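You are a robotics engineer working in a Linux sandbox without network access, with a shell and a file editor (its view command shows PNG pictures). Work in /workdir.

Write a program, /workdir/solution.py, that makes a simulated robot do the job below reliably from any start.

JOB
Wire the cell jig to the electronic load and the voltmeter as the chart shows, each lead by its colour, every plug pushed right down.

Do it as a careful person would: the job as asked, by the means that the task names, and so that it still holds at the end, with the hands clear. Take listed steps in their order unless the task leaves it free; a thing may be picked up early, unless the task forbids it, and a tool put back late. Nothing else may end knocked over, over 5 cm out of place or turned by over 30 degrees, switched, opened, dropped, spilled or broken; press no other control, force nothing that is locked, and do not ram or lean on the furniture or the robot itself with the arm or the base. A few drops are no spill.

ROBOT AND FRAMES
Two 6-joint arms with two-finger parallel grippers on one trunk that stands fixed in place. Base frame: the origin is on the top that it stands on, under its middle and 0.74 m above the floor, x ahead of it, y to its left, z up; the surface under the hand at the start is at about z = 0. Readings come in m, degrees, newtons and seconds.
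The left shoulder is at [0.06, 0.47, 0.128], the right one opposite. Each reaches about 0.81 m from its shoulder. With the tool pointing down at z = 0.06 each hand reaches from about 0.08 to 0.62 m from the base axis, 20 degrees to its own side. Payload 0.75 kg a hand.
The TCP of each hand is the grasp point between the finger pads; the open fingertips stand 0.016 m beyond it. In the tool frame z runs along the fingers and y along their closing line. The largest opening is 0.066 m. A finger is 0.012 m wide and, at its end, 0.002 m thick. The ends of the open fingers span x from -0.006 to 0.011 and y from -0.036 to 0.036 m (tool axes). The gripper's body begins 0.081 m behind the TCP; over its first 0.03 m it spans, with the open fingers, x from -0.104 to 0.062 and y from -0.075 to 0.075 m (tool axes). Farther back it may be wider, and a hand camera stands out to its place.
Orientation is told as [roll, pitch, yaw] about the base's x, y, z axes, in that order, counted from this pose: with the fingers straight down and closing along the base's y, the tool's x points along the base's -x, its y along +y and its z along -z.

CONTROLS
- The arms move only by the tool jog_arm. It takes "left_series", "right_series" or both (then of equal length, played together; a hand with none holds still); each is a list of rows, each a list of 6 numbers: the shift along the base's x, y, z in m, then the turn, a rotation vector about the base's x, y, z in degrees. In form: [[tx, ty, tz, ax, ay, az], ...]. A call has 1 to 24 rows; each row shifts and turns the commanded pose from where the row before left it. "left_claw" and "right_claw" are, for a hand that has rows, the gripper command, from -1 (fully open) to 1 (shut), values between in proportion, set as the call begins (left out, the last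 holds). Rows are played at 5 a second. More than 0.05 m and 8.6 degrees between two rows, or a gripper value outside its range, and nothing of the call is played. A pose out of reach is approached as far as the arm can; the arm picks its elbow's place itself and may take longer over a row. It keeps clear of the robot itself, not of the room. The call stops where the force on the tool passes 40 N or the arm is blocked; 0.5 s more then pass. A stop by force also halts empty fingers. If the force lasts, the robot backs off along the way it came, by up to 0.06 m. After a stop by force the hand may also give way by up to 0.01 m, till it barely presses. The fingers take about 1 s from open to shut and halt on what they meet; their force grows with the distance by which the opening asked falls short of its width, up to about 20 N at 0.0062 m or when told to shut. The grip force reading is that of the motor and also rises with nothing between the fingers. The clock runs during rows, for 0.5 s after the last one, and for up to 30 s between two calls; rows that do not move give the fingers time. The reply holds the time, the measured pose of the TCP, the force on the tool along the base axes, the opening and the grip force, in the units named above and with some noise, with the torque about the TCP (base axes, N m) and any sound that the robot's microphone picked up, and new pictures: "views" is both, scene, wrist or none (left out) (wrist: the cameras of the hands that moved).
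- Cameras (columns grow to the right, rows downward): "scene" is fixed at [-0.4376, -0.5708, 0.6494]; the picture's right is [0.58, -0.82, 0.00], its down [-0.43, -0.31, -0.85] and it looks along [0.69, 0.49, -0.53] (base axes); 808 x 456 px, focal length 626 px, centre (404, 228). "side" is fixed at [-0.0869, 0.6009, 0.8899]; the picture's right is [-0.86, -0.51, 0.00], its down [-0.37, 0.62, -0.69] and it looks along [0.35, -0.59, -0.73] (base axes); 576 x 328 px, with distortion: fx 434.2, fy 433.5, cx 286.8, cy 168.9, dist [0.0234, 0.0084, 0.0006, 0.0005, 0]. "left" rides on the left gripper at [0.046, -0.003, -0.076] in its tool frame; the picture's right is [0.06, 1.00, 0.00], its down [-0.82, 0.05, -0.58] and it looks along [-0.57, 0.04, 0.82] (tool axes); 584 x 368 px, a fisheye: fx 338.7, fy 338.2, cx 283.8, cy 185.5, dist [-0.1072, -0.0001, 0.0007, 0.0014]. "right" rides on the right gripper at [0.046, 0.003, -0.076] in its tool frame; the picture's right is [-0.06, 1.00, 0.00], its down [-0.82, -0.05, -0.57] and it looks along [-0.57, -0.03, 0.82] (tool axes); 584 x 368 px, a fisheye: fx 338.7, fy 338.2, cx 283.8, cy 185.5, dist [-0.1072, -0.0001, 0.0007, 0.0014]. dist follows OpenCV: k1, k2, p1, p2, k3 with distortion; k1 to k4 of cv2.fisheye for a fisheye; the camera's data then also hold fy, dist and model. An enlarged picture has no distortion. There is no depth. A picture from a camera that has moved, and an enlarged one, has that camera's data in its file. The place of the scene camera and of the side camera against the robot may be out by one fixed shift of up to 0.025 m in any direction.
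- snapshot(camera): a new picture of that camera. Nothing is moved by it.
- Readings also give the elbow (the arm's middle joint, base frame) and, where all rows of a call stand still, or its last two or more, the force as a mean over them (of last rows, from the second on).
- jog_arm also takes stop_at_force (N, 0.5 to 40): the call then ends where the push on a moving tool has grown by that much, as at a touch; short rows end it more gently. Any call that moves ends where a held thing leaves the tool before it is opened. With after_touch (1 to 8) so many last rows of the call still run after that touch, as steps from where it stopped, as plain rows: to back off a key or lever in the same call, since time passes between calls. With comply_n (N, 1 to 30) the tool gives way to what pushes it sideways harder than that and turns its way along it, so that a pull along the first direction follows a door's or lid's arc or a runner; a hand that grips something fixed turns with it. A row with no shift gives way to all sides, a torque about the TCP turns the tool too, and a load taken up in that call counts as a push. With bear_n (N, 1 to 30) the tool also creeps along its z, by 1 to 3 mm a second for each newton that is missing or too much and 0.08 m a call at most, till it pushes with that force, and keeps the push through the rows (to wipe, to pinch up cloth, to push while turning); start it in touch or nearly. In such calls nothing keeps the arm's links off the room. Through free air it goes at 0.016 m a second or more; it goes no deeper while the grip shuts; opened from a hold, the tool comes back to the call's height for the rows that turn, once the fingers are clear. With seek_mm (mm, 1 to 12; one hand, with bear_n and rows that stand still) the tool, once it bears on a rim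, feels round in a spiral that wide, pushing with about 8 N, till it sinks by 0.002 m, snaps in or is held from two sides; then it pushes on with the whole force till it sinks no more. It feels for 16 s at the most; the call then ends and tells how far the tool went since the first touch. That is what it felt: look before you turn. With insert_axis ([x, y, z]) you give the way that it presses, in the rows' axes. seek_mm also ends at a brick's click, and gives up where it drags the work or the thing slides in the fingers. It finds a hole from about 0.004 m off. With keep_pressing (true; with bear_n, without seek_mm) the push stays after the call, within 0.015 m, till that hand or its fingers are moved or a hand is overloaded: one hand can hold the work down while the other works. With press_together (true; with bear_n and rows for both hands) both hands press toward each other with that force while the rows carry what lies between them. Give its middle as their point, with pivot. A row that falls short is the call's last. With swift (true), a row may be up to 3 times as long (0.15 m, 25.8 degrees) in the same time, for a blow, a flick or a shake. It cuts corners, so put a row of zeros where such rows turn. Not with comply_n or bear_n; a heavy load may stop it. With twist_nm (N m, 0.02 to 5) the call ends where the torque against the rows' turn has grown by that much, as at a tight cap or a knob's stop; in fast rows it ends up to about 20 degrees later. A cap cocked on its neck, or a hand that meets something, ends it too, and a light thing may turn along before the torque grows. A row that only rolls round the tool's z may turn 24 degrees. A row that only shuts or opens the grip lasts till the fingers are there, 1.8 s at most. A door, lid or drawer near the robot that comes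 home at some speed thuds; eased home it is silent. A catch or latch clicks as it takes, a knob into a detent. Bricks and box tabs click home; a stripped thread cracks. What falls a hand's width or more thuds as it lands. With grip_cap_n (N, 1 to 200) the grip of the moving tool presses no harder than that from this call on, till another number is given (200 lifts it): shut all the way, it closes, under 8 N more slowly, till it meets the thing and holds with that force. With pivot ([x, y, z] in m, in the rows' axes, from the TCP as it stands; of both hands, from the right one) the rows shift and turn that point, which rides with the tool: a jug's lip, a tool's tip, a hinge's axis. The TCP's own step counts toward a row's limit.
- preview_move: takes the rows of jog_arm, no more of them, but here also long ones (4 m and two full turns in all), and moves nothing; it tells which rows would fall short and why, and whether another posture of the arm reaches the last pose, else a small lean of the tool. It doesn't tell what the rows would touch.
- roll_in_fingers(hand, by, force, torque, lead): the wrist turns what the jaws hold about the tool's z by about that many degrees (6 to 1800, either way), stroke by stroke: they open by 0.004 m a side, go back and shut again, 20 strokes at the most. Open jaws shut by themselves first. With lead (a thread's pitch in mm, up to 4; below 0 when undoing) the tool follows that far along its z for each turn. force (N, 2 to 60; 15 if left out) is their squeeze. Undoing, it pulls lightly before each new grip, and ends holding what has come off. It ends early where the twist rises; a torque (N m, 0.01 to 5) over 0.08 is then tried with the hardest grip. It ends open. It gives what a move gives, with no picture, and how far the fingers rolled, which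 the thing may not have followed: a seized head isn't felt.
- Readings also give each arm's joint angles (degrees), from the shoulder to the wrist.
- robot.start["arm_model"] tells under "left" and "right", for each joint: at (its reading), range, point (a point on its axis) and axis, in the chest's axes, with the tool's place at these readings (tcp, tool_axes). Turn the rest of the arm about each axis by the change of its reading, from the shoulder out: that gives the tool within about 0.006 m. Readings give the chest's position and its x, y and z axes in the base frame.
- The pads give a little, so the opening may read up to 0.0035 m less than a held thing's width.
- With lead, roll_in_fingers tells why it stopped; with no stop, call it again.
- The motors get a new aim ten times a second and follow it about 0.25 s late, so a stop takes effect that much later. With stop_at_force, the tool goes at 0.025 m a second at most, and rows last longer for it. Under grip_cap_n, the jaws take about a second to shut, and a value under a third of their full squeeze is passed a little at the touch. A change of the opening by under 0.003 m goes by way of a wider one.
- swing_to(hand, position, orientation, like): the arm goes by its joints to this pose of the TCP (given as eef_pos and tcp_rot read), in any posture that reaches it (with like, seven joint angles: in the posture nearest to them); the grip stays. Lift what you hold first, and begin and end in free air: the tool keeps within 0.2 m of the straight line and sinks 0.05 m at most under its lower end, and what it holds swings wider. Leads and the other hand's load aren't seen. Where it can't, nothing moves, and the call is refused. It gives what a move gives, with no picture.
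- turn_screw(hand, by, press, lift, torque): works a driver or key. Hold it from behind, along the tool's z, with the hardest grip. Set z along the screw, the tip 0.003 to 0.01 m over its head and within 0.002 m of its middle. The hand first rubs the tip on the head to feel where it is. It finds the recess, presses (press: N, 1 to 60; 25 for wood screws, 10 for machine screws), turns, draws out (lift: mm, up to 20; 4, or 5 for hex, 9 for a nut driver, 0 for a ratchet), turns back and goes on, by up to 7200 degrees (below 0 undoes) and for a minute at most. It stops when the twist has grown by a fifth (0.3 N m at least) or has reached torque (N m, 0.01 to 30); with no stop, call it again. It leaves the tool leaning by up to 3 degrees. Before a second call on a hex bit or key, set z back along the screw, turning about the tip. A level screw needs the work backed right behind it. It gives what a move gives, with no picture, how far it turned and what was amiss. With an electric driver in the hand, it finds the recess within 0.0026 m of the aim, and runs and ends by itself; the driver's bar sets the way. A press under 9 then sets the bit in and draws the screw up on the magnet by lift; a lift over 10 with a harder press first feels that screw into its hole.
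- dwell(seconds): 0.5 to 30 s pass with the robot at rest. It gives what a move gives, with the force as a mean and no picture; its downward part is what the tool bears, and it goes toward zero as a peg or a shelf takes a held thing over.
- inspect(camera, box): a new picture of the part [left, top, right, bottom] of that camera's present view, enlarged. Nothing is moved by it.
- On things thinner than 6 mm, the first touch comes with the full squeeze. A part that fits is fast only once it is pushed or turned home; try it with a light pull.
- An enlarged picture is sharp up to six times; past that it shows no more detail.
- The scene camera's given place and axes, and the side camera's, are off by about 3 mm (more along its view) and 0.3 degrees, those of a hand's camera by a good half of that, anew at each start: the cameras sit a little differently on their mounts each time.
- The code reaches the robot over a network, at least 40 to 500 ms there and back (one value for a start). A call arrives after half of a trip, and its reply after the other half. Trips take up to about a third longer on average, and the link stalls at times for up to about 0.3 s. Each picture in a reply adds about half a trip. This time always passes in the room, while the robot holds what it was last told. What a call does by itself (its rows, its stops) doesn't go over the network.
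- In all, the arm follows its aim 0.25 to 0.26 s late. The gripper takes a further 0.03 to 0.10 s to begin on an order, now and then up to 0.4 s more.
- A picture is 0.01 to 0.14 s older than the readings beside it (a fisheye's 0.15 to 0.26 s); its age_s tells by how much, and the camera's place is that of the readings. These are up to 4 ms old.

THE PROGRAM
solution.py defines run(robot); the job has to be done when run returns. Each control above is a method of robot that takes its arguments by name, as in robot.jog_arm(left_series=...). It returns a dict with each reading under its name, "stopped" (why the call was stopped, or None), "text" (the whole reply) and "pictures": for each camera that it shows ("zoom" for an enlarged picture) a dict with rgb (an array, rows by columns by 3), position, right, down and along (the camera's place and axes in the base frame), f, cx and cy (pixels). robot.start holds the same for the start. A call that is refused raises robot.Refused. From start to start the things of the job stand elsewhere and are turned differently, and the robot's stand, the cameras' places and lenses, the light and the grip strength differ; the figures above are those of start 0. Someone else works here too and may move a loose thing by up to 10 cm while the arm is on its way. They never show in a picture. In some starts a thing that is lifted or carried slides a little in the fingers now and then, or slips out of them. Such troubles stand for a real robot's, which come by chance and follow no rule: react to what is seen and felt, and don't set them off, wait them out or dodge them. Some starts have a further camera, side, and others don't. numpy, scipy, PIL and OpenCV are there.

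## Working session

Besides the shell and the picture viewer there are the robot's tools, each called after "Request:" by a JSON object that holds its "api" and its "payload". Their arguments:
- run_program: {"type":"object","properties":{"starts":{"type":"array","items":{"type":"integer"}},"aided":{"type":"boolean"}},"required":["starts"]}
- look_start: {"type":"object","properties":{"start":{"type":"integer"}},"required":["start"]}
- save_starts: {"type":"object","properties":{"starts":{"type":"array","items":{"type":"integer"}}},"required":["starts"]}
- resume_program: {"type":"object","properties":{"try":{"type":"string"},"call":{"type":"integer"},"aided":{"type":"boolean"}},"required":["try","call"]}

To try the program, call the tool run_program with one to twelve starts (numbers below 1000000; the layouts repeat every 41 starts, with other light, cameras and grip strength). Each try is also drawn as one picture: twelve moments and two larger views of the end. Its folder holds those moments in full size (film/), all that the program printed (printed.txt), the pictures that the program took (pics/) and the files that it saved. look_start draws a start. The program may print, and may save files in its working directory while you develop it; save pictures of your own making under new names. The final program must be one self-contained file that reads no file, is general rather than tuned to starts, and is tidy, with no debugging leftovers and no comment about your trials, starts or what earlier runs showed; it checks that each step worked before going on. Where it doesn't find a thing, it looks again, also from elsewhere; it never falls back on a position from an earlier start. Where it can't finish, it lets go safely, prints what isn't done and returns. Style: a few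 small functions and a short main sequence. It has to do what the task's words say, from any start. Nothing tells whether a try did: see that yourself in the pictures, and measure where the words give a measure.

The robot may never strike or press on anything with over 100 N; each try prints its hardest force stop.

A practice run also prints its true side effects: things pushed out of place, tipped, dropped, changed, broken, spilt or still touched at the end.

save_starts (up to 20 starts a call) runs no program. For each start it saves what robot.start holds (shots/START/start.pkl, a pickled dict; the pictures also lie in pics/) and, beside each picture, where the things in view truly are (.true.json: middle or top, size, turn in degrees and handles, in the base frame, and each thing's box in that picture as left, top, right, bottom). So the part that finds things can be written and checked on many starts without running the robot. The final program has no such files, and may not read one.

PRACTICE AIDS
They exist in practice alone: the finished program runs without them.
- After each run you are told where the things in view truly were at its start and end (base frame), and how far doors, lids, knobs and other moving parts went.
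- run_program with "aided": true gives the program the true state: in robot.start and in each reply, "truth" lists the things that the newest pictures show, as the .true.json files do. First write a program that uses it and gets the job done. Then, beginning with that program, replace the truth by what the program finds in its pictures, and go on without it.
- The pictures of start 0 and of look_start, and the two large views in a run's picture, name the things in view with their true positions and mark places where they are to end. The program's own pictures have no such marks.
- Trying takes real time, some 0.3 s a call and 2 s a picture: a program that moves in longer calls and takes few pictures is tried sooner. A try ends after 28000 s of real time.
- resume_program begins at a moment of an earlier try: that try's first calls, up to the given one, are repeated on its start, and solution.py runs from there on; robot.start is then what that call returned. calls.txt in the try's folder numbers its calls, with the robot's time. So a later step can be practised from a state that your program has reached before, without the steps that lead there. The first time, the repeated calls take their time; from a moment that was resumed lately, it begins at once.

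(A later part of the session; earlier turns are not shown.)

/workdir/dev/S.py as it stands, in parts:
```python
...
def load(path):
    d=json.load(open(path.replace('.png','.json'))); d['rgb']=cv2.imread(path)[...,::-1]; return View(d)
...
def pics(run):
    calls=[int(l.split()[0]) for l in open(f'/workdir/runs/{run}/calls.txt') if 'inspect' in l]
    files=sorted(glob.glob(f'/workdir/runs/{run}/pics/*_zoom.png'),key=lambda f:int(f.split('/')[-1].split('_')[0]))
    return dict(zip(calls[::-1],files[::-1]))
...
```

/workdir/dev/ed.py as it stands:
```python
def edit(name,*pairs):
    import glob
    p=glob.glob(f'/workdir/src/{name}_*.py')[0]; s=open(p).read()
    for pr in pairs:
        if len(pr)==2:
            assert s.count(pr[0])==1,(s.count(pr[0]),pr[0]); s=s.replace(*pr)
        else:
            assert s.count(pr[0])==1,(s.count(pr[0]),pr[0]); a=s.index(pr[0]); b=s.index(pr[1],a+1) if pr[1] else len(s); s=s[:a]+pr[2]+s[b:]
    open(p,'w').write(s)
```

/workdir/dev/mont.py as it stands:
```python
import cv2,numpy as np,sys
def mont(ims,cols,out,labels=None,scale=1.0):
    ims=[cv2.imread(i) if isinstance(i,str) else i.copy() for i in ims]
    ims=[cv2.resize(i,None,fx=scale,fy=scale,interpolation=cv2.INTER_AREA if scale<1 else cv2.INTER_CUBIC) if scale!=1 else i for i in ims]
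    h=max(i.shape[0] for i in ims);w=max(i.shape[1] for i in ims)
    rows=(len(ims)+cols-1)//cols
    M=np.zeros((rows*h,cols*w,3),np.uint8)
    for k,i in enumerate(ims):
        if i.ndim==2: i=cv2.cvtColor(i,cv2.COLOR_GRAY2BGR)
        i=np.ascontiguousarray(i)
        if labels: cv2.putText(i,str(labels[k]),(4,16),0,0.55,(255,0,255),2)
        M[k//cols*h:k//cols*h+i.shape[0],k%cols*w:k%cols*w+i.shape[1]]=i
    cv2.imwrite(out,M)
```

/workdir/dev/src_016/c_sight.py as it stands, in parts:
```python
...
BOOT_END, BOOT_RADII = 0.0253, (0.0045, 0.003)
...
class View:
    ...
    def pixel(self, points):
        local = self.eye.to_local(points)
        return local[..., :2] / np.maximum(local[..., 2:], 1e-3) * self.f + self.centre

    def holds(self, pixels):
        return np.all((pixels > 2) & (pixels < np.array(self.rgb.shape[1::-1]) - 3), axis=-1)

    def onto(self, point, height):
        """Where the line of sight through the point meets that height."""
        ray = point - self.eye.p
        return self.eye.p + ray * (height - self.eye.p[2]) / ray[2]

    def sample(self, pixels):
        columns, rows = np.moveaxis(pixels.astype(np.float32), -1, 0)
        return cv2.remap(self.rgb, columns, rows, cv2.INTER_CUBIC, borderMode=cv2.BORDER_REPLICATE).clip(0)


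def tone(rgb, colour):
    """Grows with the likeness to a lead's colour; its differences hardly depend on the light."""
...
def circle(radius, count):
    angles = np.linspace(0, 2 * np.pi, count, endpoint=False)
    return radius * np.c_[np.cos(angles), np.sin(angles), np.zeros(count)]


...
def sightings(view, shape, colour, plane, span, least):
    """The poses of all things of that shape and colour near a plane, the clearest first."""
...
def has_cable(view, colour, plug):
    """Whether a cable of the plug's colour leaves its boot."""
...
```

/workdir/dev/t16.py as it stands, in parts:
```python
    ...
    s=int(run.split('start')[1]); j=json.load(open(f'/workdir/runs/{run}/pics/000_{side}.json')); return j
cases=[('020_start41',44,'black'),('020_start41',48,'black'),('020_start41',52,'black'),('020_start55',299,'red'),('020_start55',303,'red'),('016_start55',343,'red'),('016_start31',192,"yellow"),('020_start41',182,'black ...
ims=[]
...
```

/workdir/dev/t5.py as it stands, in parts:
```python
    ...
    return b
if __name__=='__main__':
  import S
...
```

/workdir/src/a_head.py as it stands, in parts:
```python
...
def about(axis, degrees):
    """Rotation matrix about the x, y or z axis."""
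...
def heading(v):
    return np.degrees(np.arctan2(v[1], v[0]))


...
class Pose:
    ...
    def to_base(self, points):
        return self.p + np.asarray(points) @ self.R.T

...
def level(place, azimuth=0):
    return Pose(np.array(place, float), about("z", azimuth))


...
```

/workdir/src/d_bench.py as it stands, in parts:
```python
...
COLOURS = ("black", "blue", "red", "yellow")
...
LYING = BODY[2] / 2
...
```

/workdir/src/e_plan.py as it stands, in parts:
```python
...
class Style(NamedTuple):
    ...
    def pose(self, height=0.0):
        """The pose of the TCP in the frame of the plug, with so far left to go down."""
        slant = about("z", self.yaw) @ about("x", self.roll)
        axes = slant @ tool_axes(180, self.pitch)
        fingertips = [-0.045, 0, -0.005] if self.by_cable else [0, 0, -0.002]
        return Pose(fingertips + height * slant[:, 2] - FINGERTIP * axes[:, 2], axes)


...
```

```bash
cd /workdir && python - <<'EOF'
import sys; sys.path.insert(0,'/workdir/dev')
from ed import edit
edit('c',('''def has_cable(''',None,'''def trace_cable(view, colour, plug):
    """Poses along the cable that leaves a plug, as far as it shows; their x points toward the plug."""
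    bends = np.arange(-39, 40, 3)
    strips = np.array([[(-x, y, 0) for x in np.linspace(0.003, 0.03, 10)] for y in (-0.001, 0.001, -0.006, 0.006)])
    strips = np.array([strips.reshape(-1, 3) @ about("z", bend).T for bend in bends])
    course = [plug @ level([-BOOT_END, 0, 0])]
    while len(course) < 45:
        tones = tone(view.sample(view.pixel(course[-1].to_base(strips))), colour).reshape(len(bends), 4, -1)
        contrast = (tones[:, :2].mean(axis=1) - tones[:, 2:].max(axis=1)).clip(0)
        best = np.argmax(np.sqrt(contrast).mean(axis=1) * np.cos(np.radians(bends)))
        if np.median(contrast[best]) < 0.12 or not view.holds(view.pixel(course[-1].p)):
            break
        course.append(course[-1] @ level([0, 0, 0], bends[best]) @ level([-0.008, 0, 0]))
    return course[1:]


def is_crossed(view, colour, cable):
    """Whether something lies across a traced cable: its colour fails somewhere along the way."""
    band = np.array([[(x, y, 0) for y in np.linspace(-0.009, 0.009, 19)] for x in (0.006, 0.004, 0.002, 0)])
    tones = tone(view.sample(view.pixel(np.concatenate([pose.to_base(band) for pose in cable]))), colour)
    amounts = (tones[:, 4:-4] - np.median(tones[:, [0, -1]])).clip(0).sum(axis=1)
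    is_crossed.ratio = amounts[:-12].min(initial=99) / np.median(amounts)  #dev
    return np.any(amounts[:-12] < 0.35 * np.median(amounts))

'''))
EOF
cd dev; cat > t17.py <<'EOF'
from S import *
import sys,re,pickle,os
from mont import mont
from multiprocessing import Pool
cv2.setNumThreads(0)
runs=['020_start41','016_start43','016_start11','016_start26','016_start27','016_start31','020_start38','020_start39','020_start55','020_start9','020_start15','016_start23','015_start0','015_start3','015_start4','015_start7','014_start1','014_start6','014_start8']
def do(run):
    P=pics(run); out=[]; seen=[]
    for n,f in sorted(P.items()):
        v=load(f)
        if v.eye.p[2]<0.15: break
        if v.eye.p[2]<0.35 or any(abs(v.eye.p[1]-y)<0.08 for y in seen): continue
        seen.append(v.eye.p[1]); L=[]
        for c in COLOURS:
            for p in sightings(v,PlugShape,c,level([0.22,v.eye.p[1],LYING]),0.3,0.45):
                L.append((c,v.onto(p.p,LYING),heading(p.R[:,0])))
        out.append((run,f,L))
    return out
if __name__=='__main__':
    if not os.path.exists('over.pkl'):
        with Pool(2) as p: pickle.dump(sum(p.map(do,runs),[]),open('over.pkl','wb'))
    ims=[]; names=[]; res={}
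    for run,f,L in pickle.load(open('over.pkl','rb')):
        v=load(f); im=v.rgb[...,::-1].astype(np.uint8).copy(); odd=False
        for c,p,h in L:
            cab=trace_cable(v,c,level(p,h)); r=9
            if cab: is_crossed(v,c,cab); r=is_crossed.ratio
            for q in cab: cv2.circle(im,tuple(v.pixel(q.p).round().astype(int).tolist()),1,(0,255,0),-1)
            cv2.putText(im,'%d %.1f'%(len(cab),min(r,9)),tuple((v.pixel(p)-[20,12]).round().astype(int).tolist()),0,0.5,(255,0,255),1)
            if r<0.7 or len(cab)<8: res.setdefault(run,[]).append('%s:%d/%.2f'%(c[:3],len(cab),min(r,9))); odd=odd or r<0.7 or len(cab)>0
        if odd: ims.append(im[:330]); names.append(run[9:])
    for k,x in res.items(): print(k,*x)
    mont(ims[:20],4,'v/a.png',names,0.68); print(len(ims))
EOF
time python t17.py
```

```text
020_start41 bla:5/0.96 bla:0/9.00 blu:44/0.00 blu:44/0.00 red:44/0.08 bla:0/9.00 bla:0/9.00 blu:44/0.00 bla:0/9.00 bla:0/9.00 bla:3/7.53 blu:4/1.00 red:25/0.58 red:0/9.00 blu:44/0.00
016_start43 bla:3/9.00 bla:0/9.00 bla:0/9.00 bla:0/9.00 blu:0/9.00 blu:0/9.00 bla:0/9.00 bla:0/9.00 bla:0/9.00 bla:0/9.00 bla:2/9.00 blu:2/9.00 red:0/9.00 red:0/9.00 bla:0/9.00
016_start11 bla:0/9.00 blu:0/9.00 yel:26/0.00 bla:0/9.00 bla:0/9.00 bla:0/9.00 bla:0/9.00 bla:1/7.32 yel:44/0.00 yel:44/0.01 yel:30/0.00
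016_start26 red:21/0.18 bla:0/9.00
016_start27 bla:6/0.87 bla:0/9.00 bla:0/9.00 bla:0/9.00 blu:2/9.00 red:0/9.00
016_start31 blu:6/0.97 bla:0/9.00 bla:0/9.00
020_start38 bla:1/9.00 red:36/0.05 bla:0/9.00 bla:0/9.00 red:44/0.05 bla:0/9.00 bla:0/9.00 bla:0/9.00 red:44/0.06 red:44/0.05 red:44/0.04 bla:2/7.46 blu:0/9.00 red:17/0.64 red:0/9.00 bla:0/9.00
020_start39 bla:0/9.00 bla:0/9.00 red:21/0.03
020_start55 bla:3/9.00 bla:0/9.00
020_start9 bla:3/9.00
020_start15 bla:0/9.00 bla:5/0.91 bla:0/9.00 bla:0/9.00
016_start23 bla:0/9.00 blu:7/0.91 bla:0/9.00 bla:0/9.00 bla:0/9.00 bla:0/9.00 bla:0/9.00 bla:0/9.00 red:26/0.66 yel:1/9.00
015_start0 bla:5/0.95 red:42/0.65 blu:44/0.00 blu:44/0.00 red:43/0.11 bla:0/9.00 blu:4/0.99 red:25/0.54 red:0/9.00 blu:44/0.00
015_start3 bla:0/9.00 bla:0/9.00
015_start4 bla:5/0.96 bla:0/9.00 yel:37/0.01 bla:0/9.00 bla:0/9.00 blu:4/1.00 yel:24/0.30
015_start7 bla:0/9.00 bla:0/9.00 blu:1/9.00 bla:0/9.00 bla:0/9.00 red:0/9.00 bla:14/0.70 bla:0/9.00 blu:4/0.96
014_start1 bla:4/0.90 blu:4/0.99 bla:0/9.00 blu:5/0.92
014_start6 bla:0/9.00 bla:0/9.00 bla:28/0.06 red:0/9.00
014_start8 bla:0/9.00 bla:0/9.00 blu:44/0.06
38
real	0m58.810s
user	1m43.833s
sys	0m2.409s
```

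View /workdir/dev/v/a.png

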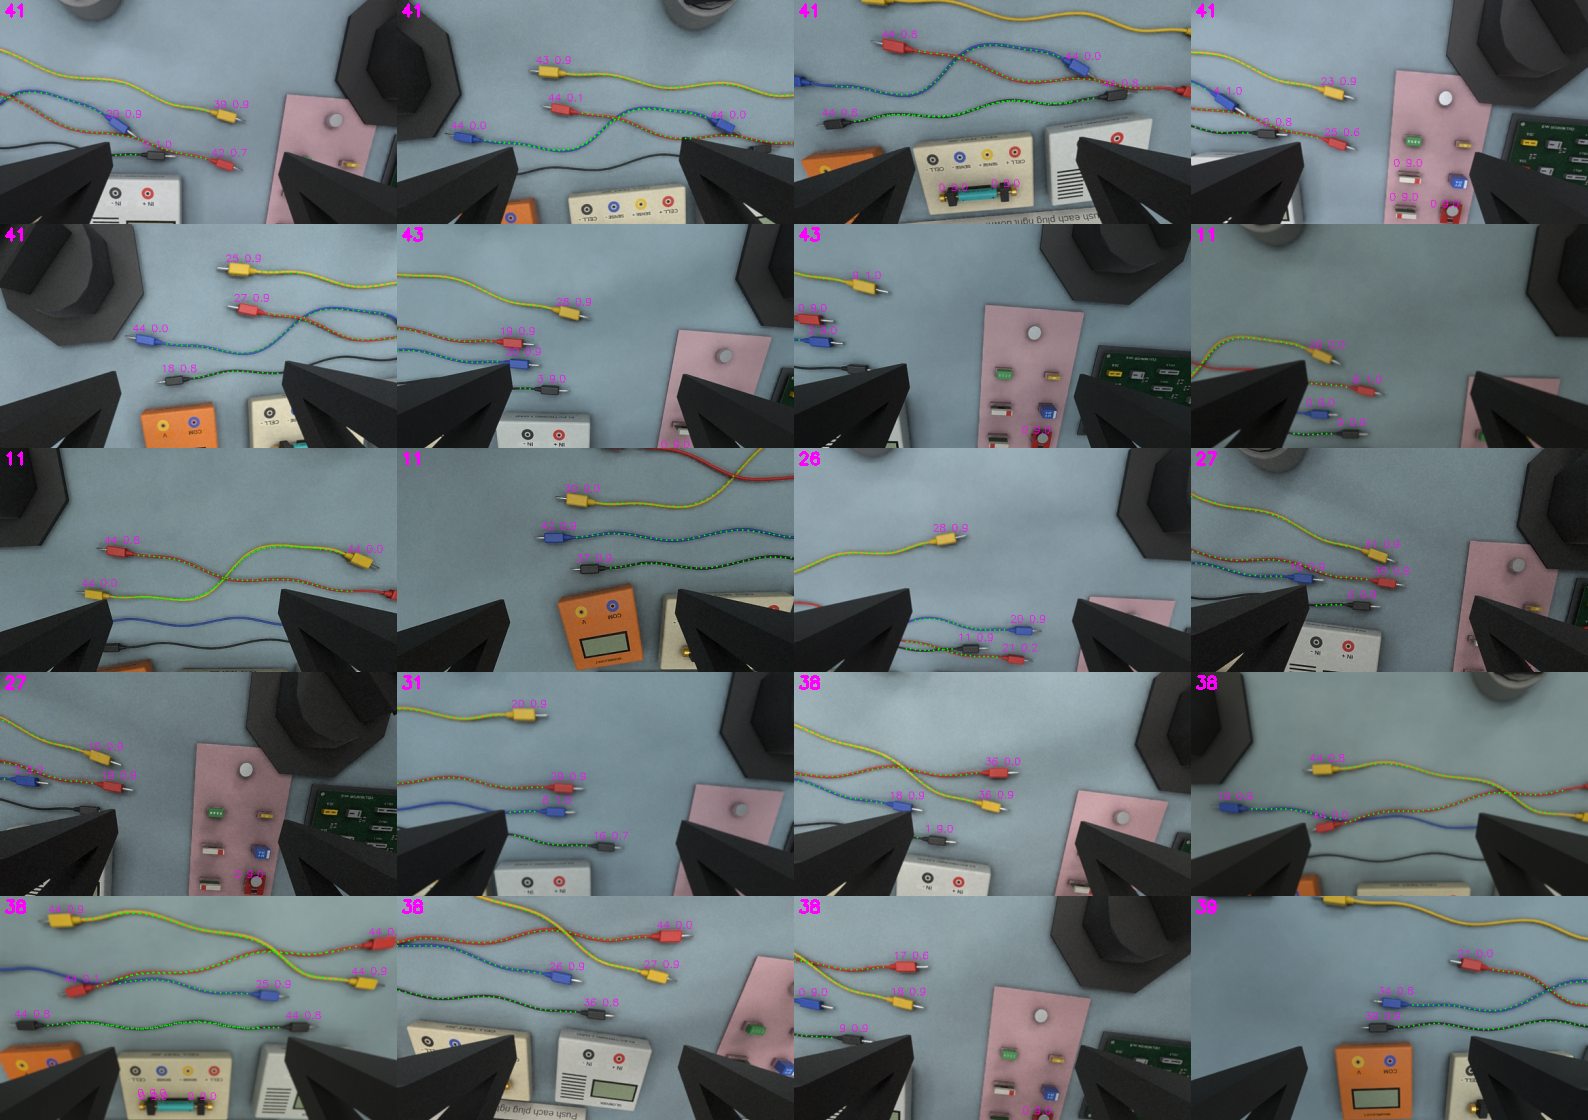

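```bash
cd /workdir && wc -l src/* && cat src/a_head.py src/b_arm.py
```

```text
  100 src/a_head.py
  132 src/b_arm.py
  246 src/c_sight.py
  203 src/d_bench.py
  144 src/e_plan.py
  296 src/f_work.py
   38 src/z_dev.py
 1159 total
"""Wire the cell jig to the electronic load and the voltmeter with four banana leads.

A lying plug is taken with the hand leaning back, so that a quarter turn stands it upright.
The hand camera then measures plug and socket ring together and steers the pin into the hole.
"""
import itertools
from collections import Counter
from contextlib import suppress
from dataclasses import dataclass
from typing import NamedTuple

import cv2
import numpy as np
from scipy import ndimage
from scipy.spatial.transform import Rotation

UP = np.array([0.0, 0.0, 1.0])
TOOL_DOWN = np.diag([-1.0, 1.0, -1.0])


# ---------------------------------------------------------------- geometry

def unit(v):
    return v / np.linalg.norm(v, axis=-1, keepdims=True)


def about(axis, degrees):
    """Rotation matrix about the x, y or z axis."""
    i, j = {"x": (1, 2), "y": (2, 0), "z": (0, 1)}[axis]
    c, s = np.cos(np.radians(degrees)), np.sin(np.radians(degrees))
    m = np.eye(3)
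    m[i, i], m[i, j], m[j, i], m[j, j] = c, -s, s, c
    return m


def turn_between(a, b):
    """Rotation vector in degrees that takes the axes a to the axes b."""
    return Rotation.from_matrix(b @ a.T).as_rotvec(degrees=True)


def swing(a, b):
    """The smallest rotation that takes the direction a to the direction b."""
    return Rotation.align_vectors([b], [a])[0].as_matrix()


def heading(v):
    return np.degrees(np.arctan2(v[1], v[0]))


def tool_axes(azimuth, pitch):
    """Fingers toward the azimuth, `pitch` degrees below level: 90 is down, more leans back."""
    return about("z", azimuth) @ about("y", pitch - 90) @ TOOL_DOWN


@dataclass
class Pose:
    p: np.ndarray
    R: np.ndarray

    def __matmul__(self, other):
        return Pose(self.p + self.R @ other.p, self.R @ other.R)

    def inverse(self):
        return Pose(-self.p @ self.R, self.R.T)

    def shifted(self, shift):
        return Pose(self.p + shift, self.R)

    def to_base(self, points):
        return self.p + np.asarray(points) @ self.R.T

    def to_local(self, points):
        return (np.asarray(points) - self.p) @ self.R


def level(place, azimuth=0):
    return Pose(np.array(place, float), about("z", azimuth))


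class Block(NamedTuple):
    """A box with these half sizes, widened all round its z axis by `rounding`."""
    pose: Pose
    half: list
    rounding: float = 0

    def distance(self, points):
        beyond = np.abs(self.pose.to_local(points)) - self.half
        across = signed_length(beyond[..., 0], beyond[..., 1]) - self.rounding
        return signed_length(across, beyond[..., 2])


def signed_length(a, b):
    """The distance from a corner whose two faces are a and b away; below 0 inside it."""
    return np.hypot(np.maximum(a, 0), np.maximum(b, 0)) + np.minimum(np.maximum(a, b), 0)


class Setback(Exception):
    """A step did not work out."""


# ---------------------------------------------------------------- arms

UPPER_ARM, UPPER_ARM_LEAN, FOREARM, HAND = 0.3059, 11.23, 0.3, 0.1997
WRIST_TO_TOOL = about("y", 90)
JOINT_LIMITS = np.array([[-172, -100, 32, -172, 0, -173], [172, 68, 160, 172, 123, 173]])
JOINT_COMFORT = np.array([[12, 12, 22, 30, 40, 45], [12, 12, 12, 30, 10, 45]])  # degrees best kept from the limits
FULL_OPENING = 0.066


class Arm:
    """One arm: its readings, the pose it was last told (`aim`) and its moves."""

    def __init__(self, robot, name):
        self.robot, self.name = robot, name
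        self.side = 1 if name == "left" else -1
        self.shoulder = np.add(robot.start["chest position"], robot.start["arm_model"][name]["point"][1])
        self.foot = Block(level(self.shoulder * [1, 1, 0]), [0, 0, 0.083], 0.12)
        self.read(robot.start)
        self.aim, self.windup = self.pose, np.zeros(6)
        self.mount = View(robot.start["pictures"][name]).eye.inverse() @ self.pose

    def read(self, reply):
        turn = Rotation.from_euler("xyz", reply[self.name + "_tcp_rot"], degrees=True)
        self.pose = Pose(np.array(reply[self.name + "_eef_pos"]), turn.as_matrix() @ TOOL_DOWN)
        self.joints = np.delete(reply[self.name + "_joint angles"], 2)
        self.joints[[0, 3, 5]] *= -self.side
        self.width = reply[self.name + "_width"]
        self.force = np.array(reply[self.name + "_force"])
        self.heard = str(reply.get("heard", ""))
        self.reply = reply  #dev

    def elbow_at(self, q):
        return self.shoulder + about("z", q[0]) @ about("y", q[1] + UPPER_ARM_LEAN) @ UP * UPPER_ARM

    def pose_at(self, q):
        forearm = about("z", q[0]) @ about("y", q[1] + q[2] - 90)
        axes = forearm @ about("x", q[3]) @ about("y", q[4]) @ about("x", q[5]) @ WRIST_TO_TOOL
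        return Pose(self.elbow_at(q) + FOREARM * forearm[:, 0] + HAND * axes[:, 2], axes)

    def angles(self, pose):
        """Joint angles for a pose of the TCP, whether within the joints' ranges or not."""
        wrist = pose.p - HAND * pose.R[:, 2] - self.shoulder
        span = np.linalg.norm(wrist)
        rise = np.degrees(np.arcsin(wrist[2] / span))
        upper, fore = (np.degrees(np.arccos(np.clip((span ** 2 + a ** 2 - b ** 2) / (2 * span * a), -1, 1)))
                       for a, b in ((UPPER_ARM, FOREARM), (FOREARM, UPPER_ARM)))
        waist, shoulder = heading(wrist), 90 - rise - upper - UPPER_ARM_LEAN
        rest = (about("z", waist) @ about("y", fore - rise)).T @ pose.R @ WRIST_TO_TOOL.T
        hand = (np.arctan2(rest[1, 0], -rest[2, 0]), np.arccos(np.clip(rest[0, 0], -1, 1)),
                np.arctan2(rest[0, 1], rest[0, 2]))
        return np.r_[waist, shoulder, fore - rise + 90 - shoulder, np.degrees(hand)]

    def margins(self, pose):
        """Degrees left to the joints' limits; with any below 0 the pose is out of reach."""
        return (self.angles(pose) - JOINT_LIMITS) * [[1], [-1]]

    def stiction(self):
        """Degrees by which friction lets each joint trail its aim; the shoulder's grow with the reach."""
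        reach = np.linalg.norm((self.pose.to_base(-0.15 * UP) - self.shoulder)[:2])
        return np.array([0.06, 0.15 + 1.3 * reach, 0.25, 0, 0, 0])

    def play(self, poses, opening=None):
        """Lead the aim through the poses. After a stop, or a row that falls short, the aim is where the tool is."""
        claw = {} if opening is None else {self.name + "_claw": 1 - 2 * opening / FULL_OPENING}
        for first in range(0, len(poses), 24):
            legs = list(itertools.pairwise([poses[first - 1] if first else self.aim] + poses[first:first + 24]))
            rows = [np.r_[b.p - a.p, turn_between(a.R, b.R)].tolist() for a, b in legs]
            reply = self.robot.jog_arm(**{self.name + "_series": rows}, **claw)
            self.read(reply)
            for a, self.aim in legs:
                self.windup = (self.windup + self.angles(self.aim) - self.angles(a)).clip(-self.stiction(), self.stiction())
            note_move(self, reply, len(rows))  #dev
            if reply["stopped"] or "short" in reply["text"]:
                missed, self.aim = np.linalg.norm(poses[-1].p - self.pose.p), self.pose
                if reply["stopped"] or missed > 0.04:
                    raise Setback(f"the {self.name} arm did not get where it was sent")
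                return

    def line(self, start, goal, step):
        """Poses along a straight line. A wide turn goes the way that the joints can follow."""
        turn = turn_between(start.R, goal.R)
        q0, q1 = self.angles(start), self.angles(goal)
        for count in itertools.count(1 + int(np.linalg.norm(goal.p - start.p) / step)):
            poses = [Pose(start.p + t * (goal.p - start.p),
                          self.pose_at(q0 + t * (q1 - q0)).R if np.linalg.norm(turn) > 25 or abs(q1 - q0).max() > 150
                          else Rotation.from_rotvec(t * turn, degrees=True).as_matrix() @ start.R)
                     for t in np.arange(1, count + 1) / count]
            if all(np.linalg.norm(turn_between(a.R, b.R)) < 8.4 for a, b in zip([start] + poses, poses)):
                return poses

    def move(self, *goals, step=0.04, opening=None):
        legs = zip((self.aim,) + goals, goals)
        self.play([pose for a, b in legs for pose in self.line(a, b, step)] + [goals[-1]], opening)

    def steer(self, goal, step=0.015, opening=None):
        """A short, exact move: it allows for the present sag and for the friction of joints that turn back."""
        aim = Pose(goal.p + self.aim.p - self.pose.p, goal.R @ self.pose.R.T @ self.aim.R)
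        windup = self.stiction() * np.tanh((self.angles(goal) - self.angles(self.pose)) / 0.1)
        if self.margins(aim).min() > -5:
            aim = self.pose_at(self.angles(aim) + windup - self.windup)
        self.move(aim, step=step, opening=opening)

    def unwind(self):
        """Where the wrist has flipped over, swing it back to the posture that the plans assume."""
        q = self.angles(self.pose)
        if abs(q - self.joints).max() > 90:
            q[[0, 3, 5]] *= -self.side
            orientation = Rotation.from_matrix(self.pose.R @ TOOL_DOWN).as_euler("xyz", degrees=True)
            with suppress(self.robot.Refused):
                self.read(self.robot.swing_to(hand=self.name, position=self.pose.p.tolist(),
                                              orientation=orientation.tolist(), like=np.insert(q, 2, 0).tolist()))
                self.aim = self.pose
            note("  retry: unwind", q, self.joints)  #dev

    def grip(self, opening):
        self.play([self.aim], opening)

    def seek(self, direction, force):
        """Bear down in that direction, feel round for a hole and push into it."""
        reply = self.robot.jog_arm(**{self.name + "_series": [[0] * 6] * 2},
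                                   bear_n=force, seek_mm=5, insert_axis=direction.tolist())
        self.read(reply)
        self.aim, self.windup = self.pose, np.zeros(6)
        note("  seek", force, self.heard, reply["stopped"], [l for l in reply["text"].split("\n") if "first touch" in l])  #dev

    def look(self, box):
        """An enlarged picture from the hand camera. The arm creeps at rest, so its pose is taken anew."""
        view = View(self.robot.inspect(camera=self.name, box=list(box))["pictures"]["zoom"])
        self.pose = view.eye @ self.mount
        return view
```

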